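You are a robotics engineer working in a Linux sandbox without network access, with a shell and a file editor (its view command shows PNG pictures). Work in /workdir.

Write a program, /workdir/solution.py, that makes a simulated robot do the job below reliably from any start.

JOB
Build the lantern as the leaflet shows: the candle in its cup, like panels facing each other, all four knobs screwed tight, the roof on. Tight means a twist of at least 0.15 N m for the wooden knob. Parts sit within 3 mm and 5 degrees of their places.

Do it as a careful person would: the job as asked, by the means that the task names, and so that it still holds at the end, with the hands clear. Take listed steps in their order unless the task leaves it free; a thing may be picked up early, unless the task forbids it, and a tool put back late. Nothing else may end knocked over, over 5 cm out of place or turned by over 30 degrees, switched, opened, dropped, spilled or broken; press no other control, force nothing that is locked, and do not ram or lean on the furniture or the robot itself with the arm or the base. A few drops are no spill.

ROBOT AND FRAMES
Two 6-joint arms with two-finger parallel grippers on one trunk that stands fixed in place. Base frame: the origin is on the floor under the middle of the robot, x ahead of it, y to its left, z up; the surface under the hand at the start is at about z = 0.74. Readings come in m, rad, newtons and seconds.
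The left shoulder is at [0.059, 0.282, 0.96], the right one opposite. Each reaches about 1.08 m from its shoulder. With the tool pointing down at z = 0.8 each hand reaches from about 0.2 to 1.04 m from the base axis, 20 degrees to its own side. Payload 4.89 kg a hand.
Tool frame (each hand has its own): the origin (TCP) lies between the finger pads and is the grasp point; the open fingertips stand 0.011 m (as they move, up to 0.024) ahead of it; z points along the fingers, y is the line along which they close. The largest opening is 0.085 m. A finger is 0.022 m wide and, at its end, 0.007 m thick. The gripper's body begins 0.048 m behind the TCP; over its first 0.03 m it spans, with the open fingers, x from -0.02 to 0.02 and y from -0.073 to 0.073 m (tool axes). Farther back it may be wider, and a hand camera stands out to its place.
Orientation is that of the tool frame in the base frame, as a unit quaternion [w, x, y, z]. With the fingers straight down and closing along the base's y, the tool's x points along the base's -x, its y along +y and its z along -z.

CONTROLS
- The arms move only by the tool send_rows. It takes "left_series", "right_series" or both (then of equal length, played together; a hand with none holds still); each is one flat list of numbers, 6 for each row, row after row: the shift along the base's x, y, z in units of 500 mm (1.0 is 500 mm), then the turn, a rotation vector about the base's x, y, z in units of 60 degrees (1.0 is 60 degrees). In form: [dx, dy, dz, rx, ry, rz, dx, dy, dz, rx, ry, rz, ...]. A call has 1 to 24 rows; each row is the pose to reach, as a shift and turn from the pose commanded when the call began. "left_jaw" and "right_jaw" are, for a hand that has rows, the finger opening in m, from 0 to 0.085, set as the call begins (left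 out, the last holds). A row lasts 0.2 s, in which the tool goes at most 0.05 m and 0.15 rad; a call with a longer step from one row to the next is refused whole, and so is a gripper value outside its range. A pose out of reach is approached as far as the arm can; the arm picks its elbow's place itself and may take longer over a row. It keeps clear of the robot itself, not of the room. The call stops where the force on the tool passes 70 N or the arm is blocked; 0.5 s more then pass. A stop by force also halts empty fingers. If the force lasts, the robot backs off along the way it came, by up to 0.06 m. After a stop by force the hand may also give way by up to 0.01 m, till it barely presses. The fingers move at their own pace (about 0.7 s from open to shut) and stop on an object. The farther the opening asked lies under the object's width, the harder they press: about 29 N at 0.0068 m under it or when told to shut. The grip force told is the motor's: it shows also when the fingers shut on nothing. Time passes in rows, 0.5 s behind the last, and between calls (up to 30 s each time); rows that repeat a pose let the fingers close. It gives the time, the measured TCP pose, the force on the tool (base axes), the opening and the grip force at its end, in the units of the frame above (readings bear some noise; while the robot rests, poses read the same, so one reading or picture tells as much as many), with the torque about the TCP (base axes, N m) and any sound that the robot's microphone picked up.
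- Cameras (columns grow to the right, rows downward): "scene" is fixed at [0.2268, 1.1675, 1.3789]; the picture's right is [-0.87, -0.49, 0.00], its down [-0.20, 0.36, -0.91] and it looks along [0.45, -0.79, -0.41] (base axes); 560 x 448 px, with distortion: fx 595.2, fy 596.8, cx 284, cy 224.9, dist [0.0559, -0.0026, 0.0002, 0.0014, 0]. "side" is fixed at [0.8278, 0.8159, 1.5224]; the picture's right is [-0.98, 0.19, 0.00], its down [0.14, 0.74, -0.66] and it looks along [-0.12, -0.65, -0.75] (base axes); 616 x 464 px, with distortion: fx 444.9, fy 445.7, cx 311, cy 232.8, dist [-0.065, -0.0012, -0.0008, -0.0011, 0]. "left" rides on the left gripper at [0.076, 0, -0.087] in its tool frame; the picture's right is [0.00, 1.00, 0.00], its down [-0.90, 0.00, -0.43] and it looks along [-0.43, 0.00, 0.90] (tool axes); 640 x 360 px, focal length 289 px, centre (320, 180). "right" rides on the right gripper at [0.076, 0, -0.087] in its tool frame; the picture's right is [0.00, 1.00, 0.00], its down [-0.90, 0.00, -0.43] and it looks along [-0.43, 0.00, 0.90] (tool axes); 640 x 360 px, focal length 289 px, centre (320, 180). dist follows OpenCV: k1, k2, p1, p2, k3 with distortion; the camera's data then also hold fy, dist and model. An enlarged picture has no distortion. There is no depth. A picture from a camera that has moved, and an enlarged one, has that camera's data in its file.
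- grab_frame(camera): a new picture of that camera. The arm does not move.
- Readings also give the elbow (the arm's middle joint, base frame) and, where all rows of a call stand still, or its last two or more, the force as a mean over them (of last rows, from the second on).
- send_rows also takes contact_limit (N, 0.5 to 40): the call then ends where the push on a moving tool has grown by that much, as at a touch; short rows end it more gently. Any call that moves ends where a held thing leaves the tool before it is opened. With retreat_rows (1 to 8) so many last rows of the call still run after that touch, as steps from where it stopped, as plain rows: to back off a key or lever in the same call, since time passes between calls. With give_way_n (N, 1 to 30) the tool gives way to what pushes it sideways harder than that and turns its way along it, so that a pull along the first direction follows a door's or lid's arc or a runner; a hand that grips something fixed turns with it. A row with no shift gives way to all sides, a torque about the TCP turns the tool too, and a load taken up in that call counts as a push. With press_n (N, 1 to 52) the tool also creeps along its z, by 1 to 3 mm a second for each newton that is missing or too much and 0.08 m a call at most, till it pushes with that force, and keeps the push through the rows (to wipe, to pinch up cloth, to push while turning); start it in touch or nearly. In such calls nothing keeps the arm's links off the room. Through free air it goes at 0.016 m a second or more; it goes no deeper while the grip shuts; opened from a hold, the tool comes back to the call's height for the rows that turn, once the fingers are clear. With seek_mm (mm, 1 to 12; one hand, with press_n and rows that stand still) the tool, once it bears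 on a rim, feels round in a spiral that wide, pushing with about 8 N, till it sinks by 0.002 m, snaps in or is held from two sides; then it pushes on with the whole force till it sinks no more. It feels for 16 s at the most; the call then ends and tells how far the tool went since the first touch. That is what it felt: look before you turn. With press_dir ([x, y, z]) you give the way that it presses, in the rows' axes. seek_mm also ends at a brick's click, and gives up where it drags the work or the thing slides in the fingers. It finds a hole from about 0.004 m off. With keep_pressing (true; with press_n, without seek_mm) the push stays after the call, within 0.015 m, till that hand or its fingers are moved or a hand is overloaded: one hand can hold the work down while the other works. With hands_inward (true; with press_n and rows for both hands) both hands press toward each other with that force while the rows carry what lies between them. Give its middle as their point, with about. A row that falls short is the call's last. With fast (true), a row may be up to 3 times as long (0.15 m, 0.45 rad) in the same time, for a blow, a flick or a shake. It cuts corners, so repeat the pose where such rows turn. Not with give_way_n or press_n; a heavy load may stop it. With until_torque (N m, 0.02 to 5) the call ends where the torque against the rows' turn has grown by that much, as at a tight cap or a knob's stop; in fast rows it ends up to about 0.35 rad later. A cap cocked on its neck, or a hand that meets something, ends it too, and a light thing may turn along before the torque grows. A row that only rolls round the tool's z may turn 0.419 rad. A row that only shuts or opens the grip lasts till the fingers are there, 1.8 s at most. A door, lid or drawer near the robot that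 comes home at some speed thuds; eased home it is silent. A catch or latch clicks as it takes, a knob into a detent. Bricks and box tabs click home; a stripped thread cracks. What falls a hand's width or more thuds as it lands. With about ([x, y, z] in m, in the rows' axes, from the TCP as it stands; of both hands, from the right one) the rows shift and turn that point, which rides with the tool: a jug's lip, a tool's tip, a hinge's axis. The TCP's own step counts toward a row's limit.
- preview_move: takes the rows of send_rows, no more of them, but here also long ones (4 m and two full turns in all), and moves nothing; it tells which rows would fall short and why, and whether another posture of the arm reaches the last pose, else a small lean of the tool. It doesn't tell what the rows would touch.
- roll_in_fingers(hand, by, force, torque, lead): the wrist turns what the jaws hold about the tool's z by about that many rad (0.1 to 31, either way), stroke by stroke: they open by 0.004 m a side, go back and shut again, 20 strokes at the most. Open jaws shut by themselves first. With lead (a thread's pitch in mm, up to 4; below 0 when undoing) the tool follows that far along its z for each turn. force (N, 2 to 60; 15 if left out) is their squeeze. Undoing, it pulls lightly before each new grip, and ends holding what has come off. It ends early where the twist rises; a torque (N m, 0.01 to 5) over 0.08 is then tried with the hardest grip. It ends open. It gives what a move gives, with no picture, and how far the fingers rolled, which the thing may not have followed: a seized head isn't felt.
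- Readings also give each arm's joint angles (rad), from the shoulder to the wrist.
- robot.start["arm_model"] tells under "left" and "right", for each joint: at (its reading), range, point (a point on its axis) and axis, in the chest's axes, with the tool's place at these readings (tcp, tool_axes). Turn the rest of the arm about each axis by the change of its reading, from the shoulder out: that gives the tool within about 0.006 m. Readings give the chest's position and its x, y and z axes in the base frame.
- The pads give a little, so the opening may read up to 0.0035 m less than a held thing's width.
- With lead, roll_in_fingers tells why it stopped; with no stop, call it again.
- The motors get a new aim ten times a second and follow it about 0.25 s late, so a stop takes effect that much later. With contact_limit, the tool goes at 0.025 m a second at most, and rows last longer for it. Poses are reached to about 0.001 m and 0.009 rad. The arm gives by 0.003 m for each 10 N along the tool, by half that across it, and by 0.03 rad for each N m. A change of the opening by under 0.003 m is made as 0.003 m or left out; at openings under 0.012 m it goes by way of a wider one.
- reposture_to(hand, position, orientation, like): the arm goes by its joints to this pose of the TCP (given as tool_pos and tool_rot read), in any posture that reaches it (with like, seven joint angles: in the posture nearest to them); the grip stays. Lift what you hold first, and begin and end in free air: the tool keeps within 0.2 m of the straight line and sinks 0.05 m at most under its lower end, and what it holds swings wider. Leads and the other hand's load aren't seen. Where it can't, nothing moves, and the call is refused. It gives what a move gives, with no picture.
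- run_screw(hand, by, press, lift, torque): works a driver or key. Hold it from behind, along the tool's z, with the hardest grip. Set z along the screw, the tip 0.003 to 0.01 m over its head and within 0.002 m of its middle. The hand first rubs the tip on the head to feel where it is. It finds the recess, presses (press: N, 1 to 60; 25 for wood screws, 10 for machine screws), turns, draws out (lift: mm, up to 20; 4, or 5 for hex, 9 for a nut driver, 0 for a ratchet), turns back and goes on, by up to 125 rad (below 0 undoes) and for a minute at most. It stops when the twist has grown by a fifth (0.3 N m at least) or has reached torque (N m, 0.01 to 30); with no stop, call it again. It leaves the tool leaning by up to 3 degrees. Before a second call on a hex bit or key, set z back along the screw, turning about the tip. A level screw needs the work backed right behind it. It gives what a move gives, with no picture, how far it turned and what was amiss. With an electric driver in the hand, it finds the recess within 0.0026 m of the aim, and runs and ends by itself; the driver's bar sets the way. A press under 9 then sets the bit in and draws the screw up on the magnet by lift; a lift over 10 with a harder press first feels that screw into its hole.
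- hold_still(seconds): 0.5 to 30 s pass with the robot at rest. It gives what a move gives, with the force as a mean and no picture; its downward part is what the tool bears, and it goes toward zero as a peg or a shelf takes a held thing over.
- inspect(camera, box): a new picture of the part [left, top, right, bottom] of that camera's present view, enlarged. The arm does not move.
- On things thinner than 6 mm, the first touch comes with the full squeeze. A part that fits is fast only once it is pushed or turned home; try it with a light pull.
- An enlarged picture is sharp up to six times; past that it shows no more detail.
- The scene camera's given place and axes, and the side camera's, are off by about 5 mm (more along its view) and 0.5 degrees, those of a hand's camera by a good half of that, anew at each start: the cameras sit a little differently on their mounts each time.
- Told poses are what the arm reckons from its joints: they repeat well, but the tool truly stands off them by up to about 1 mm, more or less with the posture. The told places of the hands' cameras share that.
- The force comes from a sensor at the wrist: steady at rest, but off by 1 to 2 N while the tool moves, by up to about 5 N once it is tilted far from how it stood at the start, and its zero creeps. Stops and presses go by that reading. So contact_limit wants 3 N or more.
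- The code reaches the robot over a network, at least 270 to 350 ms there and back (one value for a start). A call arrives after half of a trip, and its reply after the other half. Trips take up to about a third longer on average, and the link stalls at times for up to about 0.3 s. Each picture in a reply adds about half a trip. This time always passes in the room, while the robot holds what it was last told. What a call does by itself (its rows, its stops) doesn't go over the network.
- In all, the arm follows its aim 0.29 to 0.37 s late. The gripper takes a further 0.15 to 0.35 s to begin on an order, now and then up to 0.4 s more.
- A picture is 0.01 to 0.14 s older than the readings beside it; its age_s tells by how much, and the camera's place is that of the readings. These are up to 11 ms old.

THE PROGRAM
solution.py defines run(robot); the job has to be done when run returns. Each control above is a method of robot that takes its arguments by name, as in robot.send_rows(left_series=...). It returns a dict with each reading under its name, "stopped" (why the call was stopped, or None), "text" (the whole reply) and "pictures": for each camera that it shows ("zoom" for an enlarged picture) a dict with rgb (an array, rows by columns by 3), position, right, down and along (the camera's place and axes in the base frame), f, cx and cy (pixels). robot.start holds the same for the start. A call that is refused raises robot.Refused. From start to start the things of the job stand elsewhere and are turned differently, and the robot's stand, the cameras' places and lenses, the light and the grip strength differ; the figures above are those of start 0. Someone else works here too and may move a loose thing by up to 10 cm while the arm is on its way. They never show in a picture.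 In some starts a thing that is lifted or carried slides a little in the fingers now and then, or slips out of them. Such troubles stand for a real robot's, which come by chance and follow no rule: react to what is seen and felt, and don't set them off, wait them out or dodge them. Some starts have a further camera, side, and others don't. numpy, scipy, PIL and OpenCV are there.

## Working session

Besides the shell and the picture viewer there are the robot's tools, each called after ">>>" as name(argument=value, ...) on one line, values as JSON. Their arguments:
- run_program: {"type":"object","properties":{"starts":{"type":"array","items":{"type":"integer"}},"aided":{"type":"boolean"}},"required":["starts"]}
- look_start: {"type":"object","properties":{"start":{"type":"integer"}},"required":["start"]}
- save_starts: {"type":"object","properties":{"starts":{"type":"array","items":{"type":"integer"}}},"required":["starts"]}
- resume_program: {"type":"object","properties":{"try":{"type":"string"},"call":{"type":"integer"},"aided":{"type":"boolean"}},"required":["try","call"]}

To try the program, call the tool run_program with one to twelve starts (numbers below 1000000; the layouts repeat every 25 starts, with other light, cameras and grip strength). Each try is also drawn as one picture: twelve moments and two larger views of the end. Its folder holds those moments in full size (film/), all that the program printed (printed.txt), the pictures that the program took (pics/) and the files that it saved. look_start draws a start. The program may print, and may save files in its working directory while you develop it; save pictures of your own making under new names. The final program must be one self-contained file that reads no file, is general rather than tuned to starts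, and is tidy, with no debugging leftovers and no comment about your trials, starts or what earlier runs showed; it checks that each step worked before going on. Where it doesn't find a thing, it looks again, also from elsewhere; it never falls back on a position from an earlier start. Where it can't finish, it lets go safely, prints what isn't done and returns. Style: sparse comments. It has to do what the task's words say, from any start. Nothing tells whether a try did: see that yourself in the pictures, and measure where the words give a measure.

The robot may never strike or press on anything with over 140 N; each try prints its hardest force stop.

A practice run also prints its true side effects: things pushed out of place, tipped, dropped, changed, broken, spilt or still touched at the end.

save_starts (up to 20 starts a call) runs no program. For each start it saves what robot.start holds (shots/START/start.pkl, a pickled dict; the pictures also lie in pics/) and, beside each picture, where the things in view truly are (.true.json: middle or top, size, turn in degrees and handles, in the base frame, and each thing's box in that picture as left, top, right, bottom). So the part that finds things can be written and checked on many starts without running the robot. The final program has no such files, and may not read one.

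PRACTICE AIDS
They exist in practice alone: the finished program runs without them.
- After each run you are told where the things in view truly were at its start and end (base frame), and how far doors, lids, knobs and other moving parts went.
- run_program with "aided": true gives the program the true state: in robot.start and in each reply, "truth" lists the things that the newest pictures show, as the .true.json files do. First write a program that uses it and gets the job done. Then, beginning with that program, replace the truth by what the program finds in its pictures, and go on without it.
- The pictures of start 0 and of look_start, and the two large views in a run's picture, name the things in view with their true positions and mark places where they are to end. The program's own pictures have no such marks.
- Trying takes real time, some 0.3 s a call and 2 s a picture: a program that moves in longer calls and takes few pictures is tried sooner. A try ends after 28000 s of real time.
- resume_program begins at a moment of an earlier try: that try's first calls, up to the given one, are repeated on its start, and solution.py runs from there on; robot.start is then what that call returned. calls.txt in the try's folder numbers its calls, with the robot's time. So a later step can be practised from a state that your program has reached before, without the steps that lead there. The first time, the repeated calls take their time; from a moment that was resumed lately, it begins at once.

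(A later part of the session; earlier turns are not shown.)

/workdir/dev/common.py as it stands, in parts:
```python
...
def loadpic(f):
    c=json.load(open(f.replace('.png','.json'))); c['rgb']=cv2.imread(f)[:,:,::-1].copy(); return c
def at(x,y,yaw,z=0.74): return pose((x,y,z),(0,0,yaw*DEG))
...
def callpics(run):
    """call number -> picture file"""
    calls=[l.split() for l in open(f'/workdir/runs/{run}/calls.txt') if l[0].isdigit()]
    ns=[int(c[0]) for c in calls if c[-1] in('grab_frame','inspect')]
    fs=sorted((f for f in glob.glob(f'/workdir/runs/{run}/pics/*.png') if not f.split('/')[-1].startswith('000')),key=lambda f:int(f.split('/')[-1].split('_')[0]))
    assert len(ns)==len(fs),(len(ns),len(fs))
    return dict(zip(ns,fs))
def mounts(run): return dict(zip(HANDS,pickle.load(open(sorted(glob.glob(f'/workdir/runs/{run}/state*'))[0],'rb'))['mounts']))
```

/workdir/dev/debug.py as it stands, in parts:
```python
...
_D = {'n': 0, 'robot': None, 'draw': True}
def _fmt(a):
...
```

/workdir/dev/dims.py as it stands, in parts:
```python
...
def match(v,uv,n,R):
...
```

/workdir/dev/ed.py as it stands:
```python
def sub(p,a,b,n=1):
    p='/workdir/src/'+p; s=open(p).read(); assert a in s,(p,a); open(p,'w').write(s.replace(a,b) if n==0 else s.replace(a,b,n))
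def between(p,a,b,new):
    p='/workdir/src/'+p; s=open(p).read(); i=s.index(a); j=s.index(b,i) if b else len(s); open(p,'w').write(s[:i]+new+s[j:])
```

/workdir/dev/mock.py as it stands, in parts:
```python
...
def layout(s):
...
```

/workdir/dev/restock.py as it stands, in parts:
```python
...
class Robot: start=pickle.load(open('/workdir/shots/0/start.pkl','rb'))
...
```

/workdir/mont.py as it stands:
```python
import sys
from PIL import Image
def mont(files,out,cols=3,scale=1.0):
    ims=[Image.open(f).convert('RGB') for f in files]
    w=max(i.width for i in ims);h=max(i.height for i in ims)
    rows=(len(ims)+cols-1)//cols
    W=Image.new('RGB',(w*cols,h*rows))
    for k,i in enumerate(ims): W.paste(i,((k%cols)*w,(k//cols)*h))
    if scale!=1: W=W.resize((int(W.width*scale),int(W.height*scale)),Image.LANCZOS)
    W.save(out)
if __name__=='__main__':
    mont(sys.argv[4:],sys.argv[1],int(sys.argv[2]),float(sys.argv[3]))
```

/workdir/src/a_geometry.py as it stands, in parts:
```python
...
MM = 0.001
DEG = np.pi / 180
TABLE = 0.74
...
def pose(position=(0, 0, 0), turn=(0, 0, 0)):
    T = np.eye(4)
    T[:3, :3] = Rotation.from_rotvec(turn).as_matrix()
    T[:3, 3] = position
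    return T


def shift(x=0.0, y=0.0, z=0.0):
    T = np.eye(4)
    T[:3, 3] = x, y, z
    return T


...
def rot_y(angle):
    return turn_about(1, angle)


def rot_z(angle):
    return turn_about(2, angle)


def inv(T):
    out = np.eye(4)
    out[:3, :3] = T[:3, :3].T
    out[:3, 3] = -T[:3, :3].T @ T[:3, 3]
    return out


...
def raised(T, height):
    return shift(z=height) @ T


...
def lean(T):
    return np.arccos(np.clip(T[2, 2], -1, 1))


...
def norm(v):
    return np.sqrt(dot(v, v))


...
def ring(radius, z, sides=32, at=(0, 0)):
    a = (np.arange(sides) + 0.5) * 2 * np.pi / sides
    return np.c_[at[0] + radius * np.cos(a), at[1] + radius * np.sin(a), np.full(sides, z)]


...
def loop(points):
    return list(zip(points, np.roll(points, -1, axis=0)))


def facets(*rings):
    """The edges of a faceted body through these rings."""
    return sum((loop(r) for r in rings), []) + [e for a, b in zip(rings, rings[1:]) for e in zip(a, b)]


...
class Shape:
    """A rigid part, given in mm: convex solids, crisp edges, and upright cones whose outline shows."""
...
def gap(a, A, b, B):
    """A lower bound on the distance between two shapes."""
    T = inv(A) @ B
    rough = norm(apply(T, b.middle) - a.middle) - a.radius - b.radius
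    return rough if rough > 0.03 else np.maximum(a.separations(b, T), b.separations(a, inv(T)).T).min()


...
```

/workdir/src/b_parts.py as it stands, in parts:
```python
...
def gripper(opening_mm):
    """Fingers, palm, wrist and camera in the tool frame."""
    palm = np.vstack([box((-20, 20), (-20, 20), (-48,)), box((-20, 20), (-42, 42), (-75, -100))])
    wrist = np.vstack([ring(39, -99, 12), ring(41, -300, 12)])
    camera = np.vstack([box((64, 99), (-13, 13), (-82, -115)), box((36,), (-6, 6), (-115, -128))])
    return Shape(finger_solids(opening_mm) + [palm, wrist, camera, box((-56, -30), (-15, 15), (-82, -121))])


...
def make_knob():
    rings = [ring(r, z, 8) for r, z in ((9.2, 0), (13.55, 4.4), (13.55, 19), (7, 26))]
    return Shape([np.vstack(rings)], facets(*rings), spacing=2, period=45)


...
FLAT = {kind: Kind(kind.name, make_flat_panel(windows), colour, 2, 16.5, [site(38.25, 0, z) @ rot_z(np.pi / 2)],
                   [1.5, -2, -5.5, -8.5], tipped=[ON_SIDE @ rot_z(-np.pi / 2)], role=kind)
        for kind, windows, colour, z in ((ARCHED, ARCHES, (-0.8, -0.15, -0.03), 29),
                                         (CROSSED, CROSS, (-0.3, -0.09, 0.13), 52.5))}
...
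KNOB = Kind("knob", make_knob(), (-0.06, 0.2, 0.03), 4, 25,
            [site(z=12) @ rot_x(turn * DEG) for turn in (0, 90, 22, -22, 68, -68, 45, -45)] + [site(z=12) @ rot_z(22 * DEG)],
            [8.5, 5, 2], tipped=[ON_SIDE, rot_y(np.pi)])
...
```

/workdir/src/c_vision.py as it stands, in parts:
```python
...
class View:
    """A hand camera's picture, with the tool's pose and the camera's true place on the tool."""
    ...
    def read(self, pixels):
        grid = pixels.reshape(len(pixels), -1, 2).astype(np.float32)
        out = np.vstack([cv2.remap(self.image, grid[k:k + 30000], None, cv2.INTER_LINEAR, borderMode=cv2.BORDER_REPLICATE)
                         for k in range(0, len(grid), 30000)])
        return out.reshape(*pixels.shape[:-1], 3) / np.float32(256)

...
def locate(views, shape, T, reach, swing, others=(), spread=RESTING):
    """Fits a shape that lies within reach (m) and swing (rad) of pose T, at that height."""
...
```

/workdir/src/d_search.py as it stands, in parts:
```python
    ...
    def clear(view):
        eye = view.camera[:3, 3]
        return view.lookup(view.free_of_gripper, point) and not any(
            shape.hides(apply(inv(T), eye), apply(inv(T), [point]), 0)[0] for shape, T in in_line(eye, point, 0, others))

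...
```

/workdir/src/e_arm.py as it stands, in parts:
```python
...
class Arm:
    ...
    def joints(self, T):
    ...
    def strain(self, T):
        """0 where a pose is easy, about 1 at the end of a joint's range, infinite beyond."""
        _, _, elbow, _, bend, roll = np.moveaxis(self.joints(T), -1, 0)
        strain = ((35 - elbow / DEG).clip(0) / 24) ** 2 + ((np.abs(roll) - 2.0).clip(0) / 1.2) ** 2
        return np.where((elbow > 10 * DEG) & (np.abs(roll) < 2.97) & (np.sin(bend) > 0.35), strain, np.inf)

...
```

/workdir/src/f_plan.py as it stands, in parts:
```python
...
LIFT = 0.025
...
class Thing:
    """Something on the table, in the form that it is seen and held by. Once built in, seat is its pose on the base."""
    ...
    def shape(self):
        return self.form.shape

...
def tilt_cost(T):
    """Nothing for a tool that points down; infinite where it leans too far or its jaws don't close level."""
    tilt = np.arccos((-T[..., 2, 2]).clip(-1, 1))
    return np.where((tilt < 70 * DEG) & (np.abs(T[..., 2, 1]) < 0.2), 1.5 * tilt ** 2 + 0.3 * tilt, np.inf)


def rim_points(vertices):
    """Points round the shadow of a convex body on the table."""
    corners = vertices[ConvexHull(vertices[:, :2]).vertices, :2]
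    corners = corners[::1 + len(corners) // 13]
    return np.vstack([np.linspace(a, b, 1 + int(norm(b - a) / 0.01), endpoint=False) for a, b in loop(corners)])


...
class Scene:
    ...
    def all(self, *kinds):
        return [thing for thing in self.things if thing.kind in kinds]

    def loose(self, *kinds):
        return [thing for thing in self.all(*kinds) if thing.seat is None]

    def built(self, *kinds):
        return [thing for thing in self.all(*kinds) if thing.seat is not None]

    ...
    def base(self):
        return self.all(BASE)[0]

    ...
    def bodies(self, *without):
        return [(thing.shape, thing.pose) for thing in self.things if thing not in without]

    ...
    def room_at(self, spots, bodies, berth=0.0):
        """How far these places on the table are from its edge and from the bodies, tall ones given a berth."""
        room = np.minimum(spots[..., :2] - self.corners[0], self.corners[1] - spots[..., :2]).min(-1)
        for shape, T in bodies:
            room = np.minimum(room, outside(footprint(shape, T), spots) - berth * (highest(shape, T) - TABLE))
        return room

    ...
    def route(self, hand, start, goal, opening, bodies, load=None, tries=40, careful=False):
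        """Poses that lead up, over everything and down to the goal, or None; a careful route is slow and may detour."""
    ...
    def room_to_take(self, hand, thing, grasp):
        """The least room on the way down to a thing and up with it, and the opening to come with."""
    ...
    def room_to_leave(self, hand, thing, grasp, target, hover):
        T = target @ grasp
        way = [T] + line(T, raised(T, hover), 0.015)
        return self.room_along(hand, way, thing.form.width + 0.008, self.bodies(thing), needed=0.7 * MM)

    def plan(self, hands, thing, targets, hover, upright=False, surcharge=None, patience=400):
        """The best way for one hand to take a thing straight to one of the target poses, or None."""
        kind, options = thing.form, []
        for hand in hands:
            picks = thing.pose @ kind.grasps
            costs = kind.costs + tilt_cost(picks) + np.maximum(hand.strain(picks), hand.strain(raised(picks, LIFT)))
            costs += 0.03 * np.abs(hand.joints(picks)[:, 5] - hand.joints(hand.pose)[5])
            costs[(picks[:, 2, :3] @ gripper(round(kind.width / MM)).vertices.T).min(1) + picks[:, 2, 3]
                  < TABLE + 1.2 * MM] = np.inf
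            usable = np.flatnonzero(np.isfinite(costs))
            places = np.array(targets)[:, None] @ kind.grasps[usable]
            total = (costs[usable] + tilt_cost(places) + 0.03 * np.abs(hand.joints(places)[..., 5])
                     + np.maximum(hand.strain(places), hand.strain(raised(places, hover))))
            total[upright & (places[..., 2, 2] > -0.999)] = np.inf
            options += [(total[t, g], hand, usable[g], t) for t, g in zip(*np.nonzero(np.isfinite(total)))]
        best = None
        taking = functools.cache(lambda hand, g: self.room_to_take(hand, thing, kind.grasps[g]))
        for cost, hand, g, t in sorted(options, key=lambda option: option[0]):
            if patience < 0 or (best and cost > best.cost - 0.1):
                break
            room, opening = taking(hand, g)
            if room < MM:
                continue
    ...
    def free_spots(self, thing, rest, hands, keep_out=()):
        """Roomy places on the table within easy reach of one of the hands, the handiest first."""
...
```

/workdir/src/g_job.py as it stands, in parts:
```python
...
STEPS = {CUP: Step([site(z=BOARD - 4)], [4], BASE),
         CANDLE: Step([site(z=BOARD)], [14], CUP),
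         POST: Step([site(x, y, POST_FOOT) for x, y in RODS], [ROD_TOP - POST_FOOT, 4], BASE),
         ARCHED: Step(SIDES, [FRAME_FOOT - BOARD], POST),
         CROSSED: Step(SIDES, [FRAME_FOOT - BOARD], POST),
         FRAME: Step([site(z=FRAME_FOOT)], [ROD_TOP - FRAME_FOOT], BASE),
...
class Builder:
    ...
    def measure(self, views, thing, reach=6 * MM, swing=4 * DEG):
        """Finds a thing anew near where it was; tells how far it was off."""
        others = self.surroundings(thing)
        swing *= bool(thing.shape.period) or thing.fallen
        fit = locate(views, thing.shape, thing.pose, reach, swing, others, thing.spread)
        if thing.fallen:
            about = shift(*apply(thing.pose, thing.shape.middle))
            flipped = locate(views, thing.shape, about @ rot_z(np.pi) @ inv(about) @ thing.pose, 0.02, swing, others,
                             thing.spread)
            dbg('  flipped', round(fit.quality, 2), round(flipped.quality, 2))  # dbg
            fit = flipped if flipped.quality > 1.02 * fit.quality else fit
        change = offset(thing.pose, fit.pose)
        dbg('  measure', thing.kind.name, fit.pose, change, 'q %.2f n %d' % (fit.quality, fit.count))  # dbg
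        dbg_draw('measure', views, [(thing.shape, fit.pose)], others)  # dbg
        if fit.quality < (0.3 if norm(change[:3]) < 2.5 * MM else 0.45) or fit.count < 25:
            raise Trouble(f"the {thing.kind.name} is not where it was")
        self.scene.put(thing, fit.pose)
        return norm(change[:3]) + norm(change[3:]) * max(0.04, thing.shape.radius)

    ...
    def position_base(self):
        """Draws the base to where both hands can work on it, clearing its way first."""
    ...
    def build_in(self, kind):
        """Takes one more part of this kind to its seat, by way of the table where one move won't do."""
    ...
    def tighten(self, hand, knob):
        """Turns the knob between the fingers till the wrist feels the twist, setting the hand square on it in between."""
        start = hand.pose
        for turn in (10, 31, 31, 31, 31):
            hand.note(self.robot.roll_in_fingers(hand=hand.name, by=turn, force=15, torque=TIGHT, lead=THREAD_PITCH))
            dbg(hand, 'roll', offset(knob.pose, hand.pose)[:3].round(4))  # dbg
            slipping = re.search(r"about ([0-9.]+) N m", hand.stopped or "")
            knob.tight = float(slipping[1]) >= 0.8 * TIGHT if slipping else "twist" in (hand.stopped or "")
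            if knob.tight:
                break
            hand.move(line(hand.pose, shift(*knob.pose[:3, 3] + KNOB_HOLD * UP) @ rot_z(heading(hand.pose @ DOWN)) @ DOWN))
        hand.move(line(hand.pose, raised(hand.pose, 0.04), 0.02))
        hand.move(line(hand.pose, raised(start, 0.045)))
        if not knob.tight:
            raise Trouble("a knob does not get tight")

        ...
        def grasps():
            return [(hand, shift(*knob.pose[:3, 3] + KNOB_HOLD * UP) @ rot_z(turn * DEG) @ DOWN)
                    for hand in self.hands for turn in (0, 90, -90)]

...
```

```bash
cd /workdir && awk '/SETBACK a knob does not/{f=NR} {a[NR]=$0} END{for(i=f-50;i<f+3;i++) print a[i]}' runs/024_start32/log.txt | cut -c1-330
```

```text
#505 R (1021.8 -407.2 768.5|-166.6 t15.2) w24.9 F[-0.7, 0.4, -0.4] T[-0.05, -0.11, 0.02] rows 1 {'right_jaw': 0.0} (1021.8 -407.1 768.5|-166.6 t15.2)
#505   width 0.0249
#506 R (1022.0 -407.1 793.1|-166.6 t15.2) w24.9 F[-1.2, 0.9, -1.1] T[-0.14, -0.2, -0.04] rows 4 {} (1021.8 -407.2 793.5|-166.6 t15.2)
#507 R (939.3 -405.2 943.1|174.5 t14.7) w24.9 F[-0.9, 1.0, -0.2] T[-0.13, -0.11, -0.01] rows 22 {} (939.4 -405.3 942.7|174.5 t14.8)
#508 R (851.8 -404.5 796.7|165.0 t15.1) w24.9 F[-1.0, 1.2, 0.2] T[-0.19, -0.14, 0.0] rows 17 {} (851.4 -404.0 796.7|165.0 t15.2)
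#509   grip knob <-1.16 -0.08 0.09|-0.01 0.00 -0.15> q 0.56 0.60 n 101
#510 R (850.5 -403.6 788.0|165.0 t15.0) w24.9 F[-1.5, 0.8, 0.0] T[-0.09, -0.18, 0.02] rows 2 {} (850.3 -403.7 788.5|164.8 t15.2)
#511 R (850.9 -403.4 772.0|165.0 t15.0) w24.9 F[-1.6, 1.2, 0.5] T[-0.17, -0.18, 0.0] rows 3 {'contact_limit': 7} (850.8 -403.7 771.5|165.0 t15.0)
#512 TEXT ["stopped in row 9 (right hand): the force on the tool changed by as much as was asked; the commanded pose now lies on the row's line, as far along as the tool got"]
#512 R (851.0 -403.1 768.4|165.0 t15.0) w24.9 F[-1.2, 0.6, 0.5] T[-0.08, -0.17, 0.02] STOP[stopped in row 9 (right hand): the force on the tool changed by as much as was asked; the commanded pose now lies on the row's line, as far along as the tool got] rows 14 {'contact_limit': 7} (851.3 -403.5 758.7|165.0 t15.0)
#512   lowered <0.56 0.59 1.90|0.03 0.25 0.20>
#513 R (850.1 -402.7 768.0|165.0 t15.0) w33.9 F[-1.4, 0.4, 0.4] T[-0.04, -0.17, 0.03] rows 1 {'right_jaw': 0.034} (851.0 -403.1 768.4|165.0 t15.0)
#514 R (850.0 -402.7 817.7|165.0 t15.0) w33.9 F[-1.2, 1.1, -0.3] T[-0.16, -0.16, -0.03] rows 3 {} (850.1 -402.7 818.0|165.0 t15.0)
#514 ===== knob cpu 86 rss 351
#514 plan knob right (855.0 -405.0 767.5|165.0 t0.0) -> (732.3 -109.0 912.1|-146.4 t0.2) 0.01
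#515 R (855.0 -405.3 816.1|165.1 t0.6) w41.1 F[0.0, 0.7, -0.4] T[-0.1, -0.01, -0.02] rows 5 {'right_jaw': 0.041} (855.0 -405.0 816.0|165.0 t0.0)
#516   measure knob (854.4 -404.3 740.5|-15.1 t0.0) <-0.61 0.68 0.49|-0.00 -0.00 -0.09> q 0.54 n 149
#517 R (855.2 -404.3 767.6|164.5 t0.1) w41.1 F[0.1, 0.6, 0.0] T[-0.1, 0.02, 0.02] rows 5 {'contact_limit': 6} (854.4 -404.3 768.0|164.9 t0.0)
#518 R (855.2 -404.2 767.6|164.5 t0.1) w24.9 F[0.2, 0.7, 0.1] T[-0.12, 0.02, 0.01] rows 1 {'right_jaw': 0.0} (855.2 -404.3 767.6|164.5 t0.1)
#518   width 0.0249
#519 R (855.2 -404.4 792.9|164.5 t0.1) w24.9 F[0.1, 0.8, -0.4] T[-0.12, 0.03, -0.01] rows 4 {} (855.2 -404.2 792.6|164.5 t0.1)
#520 R (792.2 -278.3 939.0|173.7 t0.3) w24.9 F[0.2, 0.5, -0.4] T[-0.06, 0.02, 0.02] rows 22 {} (792.3 -278.1 938.8|173.6 t0.1)
#521 R (731.5 -150.7 943.2|-151.8 t0.3) w24.9 F[-0.3, 0.0, -0.7] T[0.0, -0.05, 0.01] rows 22 {} (731.8 -151.1 943.3|-151.9 t0.2)
#522 R (733.1 -108.6 943.7|-146.6 t0.5) w24.9 F[-0.4, 0.2, -0.7] T[-0.01, -0.07, 0.0] rows 5 {} (733.0 -108.5 943.7|-146.4 t0.2)
#523 R (733.1 -108.7 943.7|-146.6 t0.5) w24.9 F[-0.4, 0.0, -0.9] T[0.01, -0.06, 0.0] rows 1 {} (733.1 -108.6 943.7|-146.6 t0.5)
#525   grip knob <0.30 -0.10 -2.04|0.17 0.08 0.06> q 0.34 0.37 n 111
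#525   lantern (689.6 -44.9 741.0|78.6 t0.2) <-0.05 -0.04 0.15|-0.04 0.00 0.05> q 0.57 n 604
#525   near <-0.01 -0.21 -0.02|0.01 0.00 -0.03> q 0.40 n 14
#526 R (733.8 -107.7 927.7|-146.6 t0.5) w24.9 F[0.0, 0.8, -0.8] T[-0.12, -0.01, 0.02] rows 3 {'contact_limit': 6} (733.5 -108.6 927.9|-146.6 t0.4)
#527 R (733.0 -108.4 920.3|-146.6 t0.5) w24.9 F[0.3, 0.9, 0.1] T[-0.14, 0.05, 0.01] rows 2 {'contact_limit': 6} (732.9 -108.2 920.7|-146.6 t0.5)
#528 TEXT ["stopped in row 7 (right hand): the force on the tool changed by as much as was asked; the commanded pose now lies on the row's line, as far along as the tool got"]
#528 R (732.9 -108.4 918.1|-146.6 t0.5) w24.9 F[0.2, 1.1, 0.7] T[-0.18, 0.03, 0.03] STOP[stopped in row 7 (right hand): the force on the tool changed by as much as was asked; the commanded pose now lies on the row's line, as far along as the tool got] rows 13 {'contact_limit': 4} (733.0 -108.3 908.3|-146.6 t0.5)
#528   lowered <-0.21 0.19 2.25|0.24 -0.13 -0.28>
#529 TEXT ['heard: thud, thud, thud', 'fingers rolled: 6.109', 'strokes: 3', 'stopped: the grip shut on nothing']
#529 R (733.8 -107.9 914.8|-136.7 t0.5) w0.0 F[0.1, 0.7, -0.3] T[-0.08, 0.03, 0.02] STOP[the grip shut on nothing] roll [0.0015 0.0011 0.03  ]
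#530 R (732.5 -109.2 915.7|-136.7 t0.3) w0.0 F[-0.1, 1.4, -0.5] T[-0.19, 0.0, 0.01] rows 1 {} (732.3 -109.0 915.8|-136.7 t0.0)
#531 TEXT ['fingers rolled: 0.0', 'strokes: 0', 'stopped: the jaws are shut, and hold nothing']
#531 R (732.4 -109.1 916.0|-136.6 t0.3) w0.0 F[-0.1, 1.6, -0.3] T[-0.21, 0.0, 0.01] STOP[the jaws are shut, and hold nothing] roll [ 0.0001 -0.0001  0.0312]
#532 R (732.5 -109.0 916.1|-136.6 t0.2) w0.0 F[0.2, 1.4, -0.2] T[-0.19, 0.05, 0.01] rows 1 {} (732.3 -109.0 915.8|-136.6 t0.0)
#533 TEXT ['fingers rolled: 0.0', 'strokes: 0', 'stopped: the jaws are shut, and hold nothing']
#533 R (732.5 -109.0 916.1|-136.6 t0.2) w0.0 F[0.2, 1.2, -0.1] T[-0.16, 0.03, 0.02] STOP[the jaws are shut, and hold nothing] roll [0.0002 0.     0.0313]
#534 R (731.7 -108.3 914.9|-136.7 t0.2) w0.0 F[0.6, 1.0, -0.4] T[-0.14, 0.1, -0.01] rows 1 {} (732.3 -109.0 915.8|-136.6 t0.0)
#535 TEXT ['fingers rolled: 0.0', 'strokes: 0', 'stopped: the jaws are shut, and hold nothing']
#535 R (731.7 -108.4 915.0|-136.6 t0.3) w0.0 F[0.5, 1.0, -0.5] T[-0.14, 0.09, 0.0] STOP[the jaws are shut, and hold nothing] roll [-0.0006  0.0006  0.0302]
#536 R (732.5 -109.6 915.8|-136.6 t0.5) w0.0 F[0.1, 0.5, -0.7] T[-0.07, 0.02, 0.0] rows 1 {} (732.3 -109.0 915.8|-136.6 t0.0)
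#537 TEXT ['fingers rolled: 0.0', 'strokes: 0', 'stopped: the jaws are shut, and hold nothing']
#537 R (732.4 -109.6 915.9|-136.6 t0.5) w0.0 F[-0.2, 1.0, -0.7] T[-0.15, -0.02, 0.0] STOP[the jaws are shut, and hold nothing] roll [ 0.0001 -0.0006  0.0311]
#538 R (732.4 -109.4 915.9|-136.7 t0.2) w0.0 F[-0.2, 0.8, -0.3] T[-0.11, -0.01, 0.03] rows 1 {} (732.3 -109.0 915.8|-136.6 t0.0)
#539 R (732.6 -108.8 955.9|-136.7 t0.3) w0.0 F[0.1, 1.1, -1.3] T[-0.15, 0.03, -0.01] rows 3 {} (732.4 -109.4 955.9|-136.7 t0.2)
#540 R (732.6 -108.7 963.0|-146.6 t0.6) w0.0 F[0.3, 1.0, -1.1] T[-0.15, 0.05, -0.01] rows 2 {} (732.9 -108.4 963.1|-146.6 t0.5)
#540 SETBACK a knob does not get tight
#541 R (450.2 -420.0 1099.9|180.0 t0.6) w0.0 F[0.6, 1.8, -0.6] T[-0.23, 0.1, 0.0] rows 16 {} (450.0 -420.0 1100.0|180.0 t0.0)
#542 L (620.5 399.8 1049.9|-179.9 t0.1) w85.2 F[-1.3, 0.6, 0.1] T[-0.08, -0.2, 0.01] rows 7 {'left_jaw': 0.085} (620.0 400.0 1050.0|180.0 t0.0)
```

```bash
cd /workdir && grep -n "found knob\|measure knob\|grip knob" runs/024_start32/log.txt | sed -n 1,60p | cut -c1-150 | tail -32; python3 mont.py m1.png 2 1 runs/024_start32/d0457_measure.jpg runs/024_start32/d0516_measure.jpg runs/024_start32/d0443_grip.jpg runs/024_start32/d0525_grip.jpg; ls runs/024_start32/*.jpg | tail -32 | tr '\n' ' '
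```

```text
737:#578   found knob (680.8 571.9 739.8|-11.6 t0.0) on_lantern 0.14
738:#578   found knob (754.2 618.6 739.6|9.2 t0.0) on_lantern 0.14
739:#578   found knob (634.7 534.1 740.2|27.1 t0.0) on_lantern 0.13
740:#578   found knob (715.4 521.6 739.9|19.4 t0.0) on_lantern 0.12
741:#578   found knob (761.2 605.8 752.5|156.3 t90.0) toppled 0.17
742:#578   found knob (604.4 519.7 766.0|-175.5 t0.0) toppled 0.15
743:#578   found knob (682.1 530.0 739.6|42.9 t0.0) toppled 0.14
744:#578   found knob (680.8 571.9 739.8|-11.6 t0.0) toppled 0.14
745:#578   found knob (607.6 529.3 752.8|54.6 t90.0) toppled 0.14
746:#578   found knob (754.2 618.6 739.6|9.2 t0.0) toppled 0.14
747:#578   found knob (634.7 534.1 740.2|27.1 t0.0) toppled 0.13
748:#578   found knob (633.8 534.1 766.0|-151.1 t0.0) toppled 0.13
749:#578   found knob (619.8 539.5 752.1|73.4 t90.0) toppled 0.13
750:#578   found knob (671.3 531.4 752.6|-50.4 t90.0) toppled 0.13
751:#578   found knob (715.4 521.6 739.9|19.4 t0.0) toppled 0.12
752:#578   found knob (729.5 621.5 761.8|-174.3 t7.0) perched 0.17
753:#578   found knob (761.2 605.8 752.5|156.3 t90.0) perched 0.17
754:#578   found knob (728.7 618.8 738.2|5.5 t7.3) perched 0.17
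755:#578   found knob (604.4 519.7 766.0|-175.5 t0.0) perched 0.15
756:#578   found knob (682.1 530.0 739.6|42.9 t0.0) perched 0.14
757:#578   found knob (680.8 571.9 739.8|-11.6 t0.0) perched 0.14
758:#578   found knob (607.6 529.3 752.8|54.6 t90.0) perched 0.14
759:#578   found knob (754.2 618.6 739.6|9.2 t0.0) perched 0.14
760:#578   found knob (634.7 534.1 740.2|27.1 t0.0) perched 0.13
761:#578   found knob (633.8 534.1 766.0|-151.1 t0.0) perched 0.13
762:#578   found knob (619.8 539.5 752.1|73.4 t90.0) perched 0.13
763:#578   found knob (671.3 531.4 752.6|-50.4 t90.0) perched 0.13
764:#578   found knob (715.4 521.6 739.9|19.4 t0.0) perched 0.12
787:#616   found knob (601.3 575.8 739.9|18.7 t0.0) standing 0.15
788:#616   found knob (706.9 620.1 740.3|2.1 t0.0) standing 0.14
789:#616   found knob (773.6 515.0 740.1|19.1 t0.0) standing 0.11
790:#616   found knob (844.0 514.2 739.3|18.5 t0.0) standing 0.1
runs/024_start32/d0349_check.jpg runs/024_start32/d0349_lantern.jpg runs/024_start32/d0351_measure.jpg runs/024_start32/d0391_lantern.jpg runs/024_start32/d0393_measure.jpg runs/024_start32/d0400_grip.jpg runs/024_start32/d0409_measure.jpg runs/024_start32/d0418_grip.jpg runs/024_start32/d0418_lantern.jpg runs/024_start32/d0418_near.jpg runs/024_start32/d0431_check.jpg runs/024_start32/d0431_lantern.jpg runs/024_start32/d0433_measure.jpg runs/024_start32/d0442_grip.jpg runs/024_start32/d0442_lantern.jpg runs/024_start32/d0442_near.jpg runs/024_start32/d0455_check.jpg runs/024_start32/d0455_lantern.jpg runs/024_start32/d0457_measure.jpg runs/024_start32/d0501_lantern.jpg runs/024_start32/d0503_measure.jpg runs/024_start32/d0509_grip.jpg runs/024_start32/d0516_measure.jpg runs/024_start32/d0525_grip.jpg runs/024_start32/d0525_lantern.jpg runs/024_start32/d0525_near.jpg runs/024_start32/d0578_check.jpg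 runs/024_start32/d0578_lantern.jpg runs/024_start32/d0616_check.jpg runs/024_start32/d0616_lantern.jpg runs/024_start32/d0654_check.jpg runs/024_start32/d0654_lantern.jpg Traceback (most recent call last):
  File "/workdir/mont.py", line 12, in <module>
    mont(sys.argv[4:],sys.argv[1],int(sys.argv[2]),float(sys.argv[3]))
    ~~~~^^^^^^^^^^^^^^^^^^^^^^^^^^^^^^^^^^^^^^^^^^^^^^^^^^^^^^^^^^^^^^
  File "/workdir/mont.py", line 4, in mont
    ims=[Image.open(f).convert('RGB') for f in files]
         ~~~~~~~~~~^^^
    fp = builtins.open(filename, "rb")
FileNotFoundError: [Errno 2] No such file or directory: 'runs/024_start32/d0443_grip.jpg'
```

```bash
cd /workdir && grep -n "^#501 .*found knob\|measure knob\|grip knob" runs/024_start32/log.txt | cut -c1-150; python3 mont.py m1.png 2 1 runs/024_start32/d0457_measure.jpg runs/024_start32/d0516_measure.jpg runs/024_start32/d0442_grip.jpg runs/024_start32/d0525_grip.jpg
```

```text
468:#327   measure knob (648.7 -330.4 740.7|20.2 t0.0) <0.43 -0.04 0.17|-0.00 -0.01 -0.03> q 0.73 n 148
478:#337   grip knob <0.60 -0.05 -1.24|0.38 0.10 -0.08> q 0.78 0.77 n 111
501:#351   measure knob (673.2 -174.4 741.0|3.5 t0.0) <1.83 5.19 -0.00|0.00 0.00 -18.40> q 0.06 n 159
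533:#393   measure knob (617.7 -150.8 740.8|28.9 t0.0) <0.08 -1.15 0.24|0.01 0.00 1.28> q 0.67 n 144
541:#400   grip knob <-1.33 -0.06 -0.18|0.05 0.27 -0.05> q 0.65 0.74 n 101
554:#409   measure knob (645.0 -209.9 740.5|-45.4 t0.0) <-0.04 0.05 0.47|-0.00 -0.00 -0.44> q 0.67 n 148
563:#418   grip knob <0.54 -0.02 -1.38|0.16 0.24 0.21> q 0.78 0.79 n 113
587:#433   measure knob (796.1 -566.1 740.8|27.4 t0.0) <0.14 0.80 0.33|-0.00 -0.01 0.43> q 0.73 n 148
596:#442   grip knob <0.44 -0.01 -1.05|0.40 -0.16 0.07> q 0.74 0.75 n 113
620:#457   measure knob (884.1 -443.5 740.4|11.3 t0.0) <-0.38 0.42 0.32|0.00 -0.01 -0.90> q 0.80 n 149
651:#501   found knob (1026.5 -407.3 741.6|12.0 t0.0) standing 0.52
655:#503   measure knob (1025.5 -406.6 741.8|13.3 t0.0) <-1.00 0.74 0.20|0.00 -0.00 1.37> q 0.59 n 143
662:#509   grip knob <-1.16 -0.08 0.09|-0.01 0.00 -0.15> q 0.56 0.60 n 101
673:#516   measure knob (854.4 -404.3 740.5|-15.1 t0.0) <-0.61 0.68 0.49|-0.00 -0.00 -0.09> q 0.54 n 149
682:#525   grip knob <0.30 -0.10 -2.04|0.17 0.08 0.06> q 0.34 0.37 n 111
```

View /workdir/m1.png

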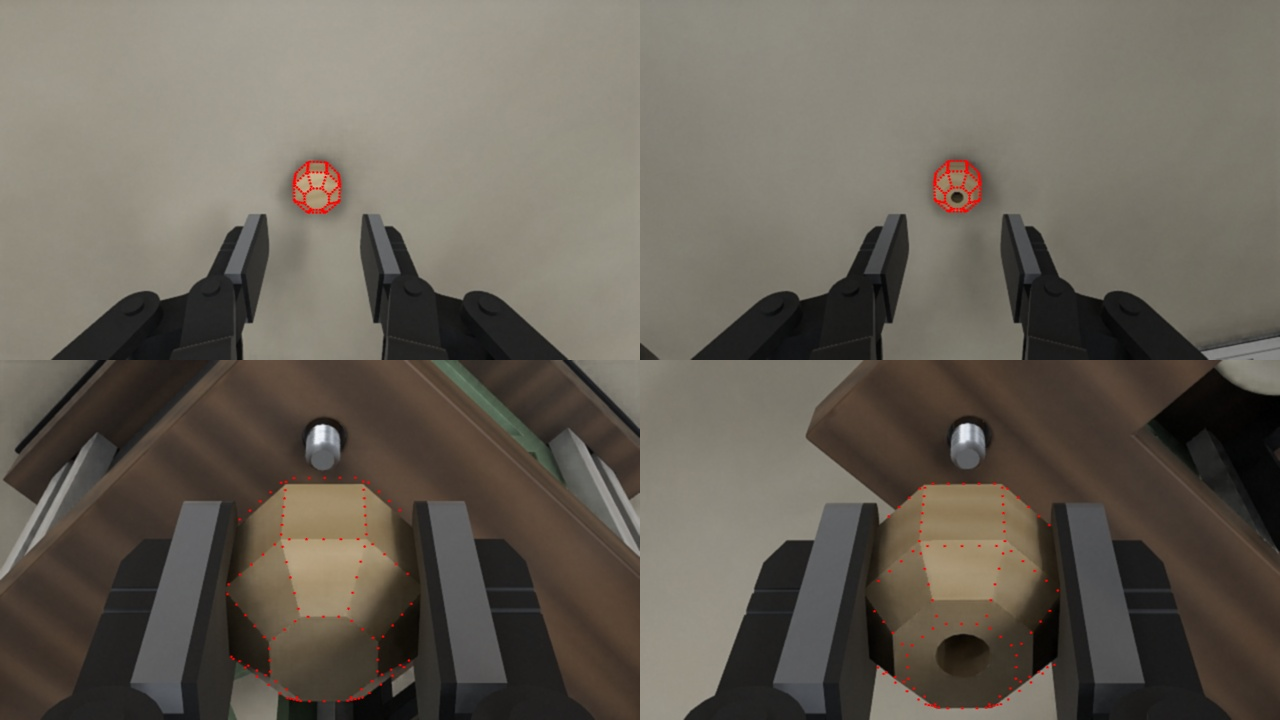

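```bash
cd /workdir && python3 - <<'E'
exec(open('dev/ed.py').read())
sub('b_parts.py','return Shape([np.vstack(rings)], facets(*rings), spacing=2, period=45)','return Shape([np.vstack(rings)], facets(*rings) + loop(ring(3.3, 0, 24)), spacing=2, period=45)')
between('g_job.py','''        if thing.fallen:
            about''','''            dbg('  flipped''','''        if thing.fallen or thing.kind is KNOB:
            flip = shift(*thing.shape.middle) @ rot_y(np.pi) @ shift(*-thing.shape.middle)
            flipped = locate(views, thing.shape, fit.pose @ flip, 0.02, swing, others, thing.spread)
''')
sub('g_job.py','''            if knob.tight:
                break
''','''            if knob.tight or hand.opening < KNOB.width / 2:
                break
''')
E
cat > dev/flipk.py <<'E'
"""all knob close looks of a run: quality as is / flipped"""
exec(open('/workdir/dev/restock.py').read().split("if __name__")[0])
out=[]
def dbg(*a):
    if a[0]=='  flipped': out.append(a[1:])
for run in sys.argv[1:]:
    P=callpics(run); M=mounts(run); out=[]
    for l in open(f'/workdir/runs/{run}/log.txt'):
        m=re.match(r'#(\d+)   measure knob \((\S+) (\S+) (\S+)\|(\S+) t(\S+)\).* q (\S+)',l)
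        if m and float(m[7])>0.3:
            n=int(m[1]); b=Builder(Robot()); t=Thing(KNOB,at(float(m[2])*MM,float(m[3])*MM,float(m[5]),float(m[4])*MM)); b.scene.things=[t]
            v=View(loadpic(P[n]),M[P[n].split('_')[-1][:-4]],0.041)
            try: b.measure([v],t,swing=22.5*DEG)
            except Trouble as e: out.append('T')
    print(run,' '.join('%.2f/%.2f'%tuple(o) if o!='T' else o for o in out))
E
python3 dev/flipk.py $(ls runs | grep "^024\|^016")
```

```text
016_start10 0.69/0.51 0.68/0.49 0.71/0.52 0.78/0.56 0.66/0.50 0.67/0.48
016_start11 
016_start13 0.64/0.44 0.68/0.47 0.71/0.51 0.64/0.45 0.69/0.49
016_start14 0.77/0.56 0.77/0.55 0.77/0.54 0.77/0.57
016_start15 0.61/0.46 0.60/0.44 0.66/0.43 0.66/0.46
016_start17 0.66/0.47 0.55/0.38 0.68/0.49 0.64/0.48 0.70/0.49
016_start18 0.63/0.46 0.53/0.41 0.60/0.43 0.54/0.40 0.66/0.46 0.65/0.46
016_start20 0.72/0.51 0.54/0.37 0.71/0.53 0.74/0.55
016_start21 0.64/0.48 0.65/0.47 0.65/0.49 0.60/0.43 0.69/0.49
016_start9 0.62/0.43 0.79/0.57 0.75/0.51 0.68/0.48 0.75/0.55
024_start23 0.73/0.52 0.72/0.52 0.66/0.46 0.68/0.50
024_start30 0.62/0.45 0.64/0.45 0.63/0.46 0.61/0.42
024_start32 0.73/0.51 0.67/0.50 0.68/0.49 0.74/0.55 0.81/0.56 0.59/0.67 0.54/0.69
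024_start37 0.59/0.42 0.53/0.40 0.60/0.43 0.68/0.48 0.57/0.41 0.70/0.52
024_start41 0.70/0.51 0.70/0.51 0.71/0.49 0.66/0.46 0.68/0.50
024_start44 0.70/0.49 0.77/0.55 0.78/0.54 0.68/0.51 0.75/0.56
024_start47 0.59/0.41 0.56/0.40 0.63/0.46 0.65/0.48
024_start49 0.75/0.55 0.81/0.58 0.76/0.55 0.63/0.41 0.64/0.40 0.76/0.56
024_start50 0.69/0.48 0.72/0.52 0.72/0.53 0.63/0.48 0.72/0.50
024_start51 0.70/0.53 0.72/0.51 0.65/0.48 0.70/0.48 0.70/0.49 0.70/0.51 0.67/0.50
```

```bash
cd /workdir && cat > dev/mockfall.py <<'E'
"""mockfall.py layouts... : at each kind's turn, try random fallen poses of it and see whether it gets built in"""
exec(open('/workdir/dev/mock.py').read().split("if __name__")[0])
Builder.measure=lambda s,v,t,*a,**k:(_D.update(w=t.form.width),0)[1]
verbose='-v' in sys.argv
log=[]
def dbg(*a):
    if a[0]=='plan':
        log.append(a)
        if verbose: print('    ',*map(_fmt,a))
N=int(os.environ.get('N',2)); ONLY=os.environ.get('ONLY')
for s in [int(a) for a in sys.argv[1:] if a!='-v']:
    b=layout(s); KNOB.count=len(b.scene.all(KNOB)); dice=np.random.default_rng(s)
    b.position_base()
    for kind in STEPS:
        form=FLAT.get(kind,kind)
        for r,(rest,_) in enumerate(form.tipped):
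            if ONLY and not kind.name.startswith(ONLY): continue
            for k in range(N):
                saved=[(t,t.pose,t.seat,t.form,t.moves,t.spread) for t in b.scene.things]; hs=[(h.pose,h.opening) for h in b.hands]
                t=b.scene.loose(kind)[0]; a=t.pose[:3,3]; c=b.scene.base.pose[:3,3]
                for _ in range(1000):
                    p=a+(c-a)*dice.random()+dice.normal(size=3)*0.06; T=shift(p[0],p[1],TABLE)@rot_z(dice.random()*6.28)@rest
                    if all(gap(form.shape,T,*o)>0 for o in b.scene.bodies(t)) and b.scene.room_at(p,[])>0.02: break
                t.pose,t.form=T,form; room=min(gap(form.shape,T,*o) for o in b.scene.bodies(t))
                n=len(b.scene.built(kind)); t0=time.time(); log.clear(); res='ok'
                keep=b.scene.loose
                b.scene.loose=lambda *k,t=t:[t]
                try:
                    while len(b.scene.built(kind))==n: b.build_in(kind)
                except (Trouble,AssertionError) as e: res='FAIL '+str(e)
                del b.scene.loose
                print(s,kind.name,r,_fmt(T),'dir %.0f'%(np.arctan2(T[1,2],T[0,2])/DEG),'room %.0f'%(room*1000),'reach %.2f'%min(norm(T[:2,3]-h.shoulder[:2]) for h in b.hands),res,'moves',len(log),'cpu %.0f'%(time.time()-t0),flush=True)
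                for t,*v in saved: t.pose,t.seat,t.form,t.moves,t.spread=v
                for h,(p,o) in zip(b.hands,hs): h.pose,h.opening,h.held=p,o,None
        while len(b.scene.built(kind))<kind.count: b.build_in(kind)
E
(N=2 timeout 560 python3 dev/mockfall.py 0 1 2 3 4 5 > /tmp/fA.txt 2>&1 & N=2 timeout 560 python3 dev/mockfall.py 6 7 8 9 10 11 > /tmp/fB.txt 2>&1; wait); cat /tmp/fA.txt /tmp/fB.txt | awk '{k=$2 $3 $4; if($2=="arched"||$2=="crossed")k=$2; else k=$2 $3; n[k]++; if($0~/FAIL/)f[k]++} END{for(k in n) print k,n[k],f[k]+0}'; grep -h "FAIL\|Error" /tmp/fA.txt /tmp/fB.txt | cut -c1-170
```

```text
knob0 24 0
post0 24 2
knob1 24 13
candle0 24 3
arched 24 1
crossed 24 0
0 candle 0 (678.1 159.9 760.9|152.1 t90.0) dir -28 room 1 reach 0.67 FAIL no way is clear to move the candle moves 0 cpu 10
0 arched panel 0 (731.7 199.0 743.0|89.9 t90.0) dir -0 room 14 reach 0.71 FAIL no way is clear to move the arched panel moves 0 cpu 9
0 knob 1 (815.0 -219.8 766.0|25.6 t0.0) dir -154 room 33 reach 0.78 FAIL no way is clear to move the knob moves 0 cpu 10
1 knob 1 (1004.0 -200.8 766.0|77.2 t0.0) dir -103 room 31 reach 0.97 FAIL no way is clear to move the knob moves 0 cpu 5
2 knob 1 (637.9 -47.2 766.0|159.8 t0.0) dir -20 room 32 reach 0.69 FAIL no way is clear to move the knob moves 0 cpu 9
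3 candle 0 (664.5 -301.3 760.9|-94.5 t90.0) dir 85 room 9 reach 0.62 FAIL no way is clear to move the candle moves 0 cpu 14
3 post 0 (668.3 195.2 752.0|141.7 t90.0) dir -38 room 4 reach 0.65 FAIL no way is clear to move the post moves 0 cpu 6
3 knob 1 (838.4 -117.2 766.0|173.6 t0.0) dir -6 room 47 reach 0.84 FAIL no way is clear to move the knob moves 0 cpu 9
4 knob 1 (792.9 5.6 766.0|51.6 t0.0) dir -128 room 6 reach 0.84 FAIL no way is clear to move the knob moves 0 cpu 6
4 knob 1 (893.2 -24.4 766.0|152.8 t0.0) dir -27 room 85 reach 0.92 FAIL no way is clear to move the knob moves 0 cpu 8
5 knob 1 (768.5 -438.9 766.0|-120.0 t0.0) dir 60 room 15 reach 0.71 FAIL no way is clear to move the knob moves 0 cpu 8
6 knob 1 (687.9 -282.2 766.0|133.8 t0.0) dir -46 room 1 reach 0.64 FAIL no way is clear to move the knob moves 0 cpu 9
8 candle 0 (626.6 -133.6 760.9|134.9 t90.0) dir -45 room 8 reach 0.63 FAIL no way is clear to move the candle moves 0 cpu 12
8 post 0 (874.4 184.4 752.0|-11.9 t90.0) dir 168 room 2 reach 0.85 FAIL no way is clear to move the post moves 0 cpu 3
9 knob 1 (966.4 -168.8 766.0|-49.1 t0.0) dir 131 room 74 reach 0.94 FAIL no way is clear to move the knob moves 0 cpu 5
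10 knob 1 (773.9 -182.7 766.0|41.1 t0.0) dir -139 room 21 reach 0.75 FAIL no way is clear to move the knob moves 0 cpu 8
10 knob 1 (735.9 70.1 766.0|174.0 t0.0) dir -6 room 11 reach 0.76 FAIL no way is clear to move the knob moves 0 cpu 7
11 knob 1 (837.4 -86.1 766.0|-4.9 t0.0) dir 175 room 33 reach 0.85 FAIL no way is clear to move the knob moves 0 cpu 6
11 knob 1 (873.2 -126.1 766.0|-52.1 t0.0) dir 128 room 8 reach 0.86 FAIL no way is clear to move the knob moves 0 cpu 17
```

```bash
cd /workdir && cat > /tmp/k1.py <<'E'
exec(open('/workdir/dev/mock.py').read().split("if __name__")[0])
b=layout(0); KNOB.count=3; b.position_base()
for kind in list(STEPS)[:6]:
    while len(b.scene.built(kind))<kind.count: b.build_in(kind)
t=b.scene.loose(KNOB)[0]; t.pose=shift(.815,-.2198,TABLE)@rot_z(205.6*DEG)@KNOB.tipped[1][0]
sc=b.scene; rest=KNOB.tipped[0][0]
print(len(KNOB.grasps), [s[:2].round(3) for s in sc.free_spots(t,rest,b.hands)])
spot=sc.free_spots(t,rest,b.hands)[0]; start=t.pose
for turn in range(0,360,30):
    t0=time.time()
    p=sc.plan(b.hands,t,[shift(*spot)@rot_z(turn*DEG)@rest],0.03,patience=100)
    t.pose=shift(*spot)@rot_z(turn*DEG)@rest
    q=sc.plan(b.hands,t,[shift(*spot)@rot_z(a*DEG) for a in range(0,360,15)],0.03,patience=50); t.pose=start
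    print(turn,p and (p.hand.name,_fmt(start@p.grasp),_fmt(p.target@p.grasp),round(p.cost,2)),'| up:',q and round(q.cost,2),round(time.time()-t0,1))
h=b.hands[1]; picks=start@KNOB.grasps
ok=np.isfinite(tilt_cost(picks)+h.strain(picks))&((picks[:, 2, :3] @ gripper(25).vertices.T).min(1) + picks[:, 2, 3]>TABLE+1.2*MM)
import collections
print(collections.Counter((round(180-lean(picks[g])/DEG,1), bool(sc.room_to_take(h,t,KNOB.grasps[g])[0]>MM)) for g in np.flatnonzero(ok)[::3]))
E
python3 /tmp/k1.py
```

```text
9504 [array([ 0.7 , -0.24]), array([ 0.7 , -0.39]), array([ 0.69, -0.3 ]), array([ 0.87, -0.41]), array([ 0.68, -0.2 ]), array([ 0.77, -0.41]), array([ 0.78, -0.24]), array([ 0.84, -0.24]), array([ 0.73, -0.2 ]), array([ 0.66, -0.34]), array([ 0.81, -0.43]), array([ 0.73, -0.33]), array([ 0.9, -0.2]), array([ 0.93, -0.41])]
0 None | up: None 0.2
30 None | up: None 0.1
60 None | up: None 0.2
90 None | up: None 0.2
120 None | up: None 0.2
150 None | up: 2.93 0.3
180 None | up: 2.92 0.2
210 None | up: 2.93 0.3
240 None | up: None 0.2
270 None | up: None 0.3
300 None | up: None 0.2
330 None | up: None 0.2
Counter({(np.float64(7.5), True): 30, (np.float64(15.0), True): 30, (np.float64(22.5), True): 30, (np.float64(30.0), True): 17, (np.float64(0.0), True): 15, (np.float64(37.5), True): 14, (np.float64(45.0), True): 10, (np.float64(45.0), False): 4, (np.float64(60.0), False): 4, (np.float64(67.5), False): 4, (np.float64(52.5), True): 4, (np.float64(37.5), False): 3, (np.float64(52.5), False): 2, (np.float64(60.0), True): 2})
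```

```bash
cd /workdir && python3 - <<'E'
exec(open('dev/ed.py').read())
between('f_plan.py','''        kind, options = thing.form, []
        for hand in hands:''','''            options += [(total[t, g]''','''        kind, options = thing.form, []
        for hand in hands:
            picks = thing.pose @ kind.grasps
            costs = kind.costs + awkwardness(hand, picks, kind.width, LIFT)
            costs += 0.03 * np.abs(hand.joints(picks)[:, 5] - hand.joints(hand.pose)[5])
            usable = np.flatnonzero(np.isfinite(costs))
            places = np.array(targets)[:, None] @ kind.grasps[usable]
            total = costs[usable] + awkwardness(hand, places, kind.width, hover) + 0.03 * np.abs(hand.joints(places)[..., 5])
            total[upright & (places[..., 2, 2] > -0.999)] = np.inf
''')
sub('f_plan.py','''def rim_points(''','''def awkwardness(hand, T, opening, rise):
    """The cost of having the tool at these poses and raising it; infinite where it would touch the table."""
    costs = tilt_cost(T) + np.maximum(hand.strain(T), hand.strain(raised(T, rise)))
    finite = np.isfinite(costs)
    heights = (T[finite][:, 2, :3] @ gripper(round(opening / MM)).vertices.T).min(1) + T[finite][:, 2, 3]
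    costs[finite] += np.where(heights < TABLE + 1.2 * MM, np.inf, 0)
    return costs


def rim_points(''')
E
python3 /tmp/k1.py
```

```text
9504 [array([ 0.7 , -0.24]), array([ 0.7 , -0.39]), array([ 0.69, -0.3 ]), array([ 0.87, -0.41]), array([ 0.68, -0.2 ]), array([ 0.77, -0.41]), array([ 0.78, -0.24]), array([ 0.84, -0.24]), array([ 0.73, -0.2 ]), array([ 0.66, -0.34]), array([ 0.81, -0.43]), array([ 0.73, -0.33]), array([ 0.9, -0.2]), array([ 0.93, -0.41])]
0 None | up: 2.92 0.1
30 None | up: 2.94 0.1
60 None | up: 2.96 0.2
90 None | up: 2.96 0.2
120 None | up: 2.94 0.1
150 None | up: 2.93 0.1
180 None | up: 2.92 0.1
210 None | up: 2.93 0.2
240 None | up: None 0.1
270 None | up: 3.04 0.2
300 None | up: 2.96 0.2
330 None | up: 2.94 0.1
Counter({(np.float64(7.5), True): 30, (np.float64(15.0), True): 30, (np.float64(22.5), True): 30, (np.float64(30.0), True): 17, (np.float64(0.0), True): 15, (np.float64(37.5), True): 14, (np.float64(45.0), True): 10, (np.float64(45.0), False): 4, (np.float64(60.0), False): 4, (np.float64(67.5), False): 4, (np.float64(52.5), True): 4, (np.float64(37.5), False): 3, (np.float64(52.5), False): 2, (np.float64(60.0), True): 2})
```

```bash
cd /workdir && cat >> /tmp/k1.py <<'E'
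for turn in (0,90,180):
    tg=shift(*spot)@rot_z(turn*DEG)@rest
    c1=awkwardness(h,picks,.025,LIFT); c2=awkwardness(h,tg@KNOB.grasps,.025,.03)
    g=np.flatnonzero(np.isfinite(c1+c2)); print(turn,len(g))
    for k in g[np.argsort((c1+c2)[g])][:12]:
        G=KNOB.grasps[k]
        print('  ',_fmt(picks[k]),_fmt(tg@G),'take',sc.room_to_take(h,t,G),'leave',sc.room_to_leave(h,t,G,tg,.03), bool(sc.route(h,raised(picks[k],LIFT),raised(tg@G,.03),.025,sc.bodies(t),(t.shape,inv(G)),tries=10)))
print([(x.kind.name,_fmt(x.pose)) for x in sc.loose(*STEPS)])
E
python3 /tmp/k1.py | tail -42
```

```text
9504 [array([ 0.7 , -0.24]), array([ 0.7 , -0.39]), array([ 0.69, -0.3 ]), array([ 0.87, -0.41]), array([ 0.68, -0.2 ]), array([ 0.77, -0.41]), array([ 0.78, -0.24]), array([ 0.84, -0.24]), array([ 0.73, -0.2 ]), array([ 0.66, -0.34]), array([ 0.81, -0.43]), array([ 0.73, -0.33]), array([ 0.9, -0.2]), array([ 0.93, -0.41])]
0 None | up: 2.92 0.2
30 None | up: 2.94 0.1
60 None | up: 2.96 0.1
90 None | up: 2.96 0.1
120 None | up: 2.94 0.2
150 None | up: 2.93 0.1
180 None | up: 2.92 0.1
210 None | up: 2.93 0.2
240 None | up: None 0.1
270 None | up: 3.04 0.2
300 None | up: 2.96 0.2
330 None | up: 2.94 0.2
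Counter({(np.float64(7.5), True): 30, (np.float64(15.0), True): 30, (np.float64(22.5), True): 30, (np.float64(30.0), True): 17, (np.float64(0.0), True): 15, (np.float64(37.5), True): 14, (np.float64(45.0), True): 10, (np.float64(45.0), False): 4, (np.float64(60.0), False): 4, (np.float64(67.5), False): 4, (np.float64(52.5), True): 4, (np.float64(37.5), False): 3, (np.float64(52.5), False): 2, (np.float64(60.0), True): 2})
0 0
90 0
180 0
[('roof', '(797.0 -120.0 740.0|57.0 t0.0)'), ('knob', '(815.0 -219.8 766.0|25.6 t0.0)'), ('knob', '(888.0 -293.0 740.0|81.0 t0.0)'), ('knob', '(802.0 -310.0 740.0|140.0 t0.0)')]
```

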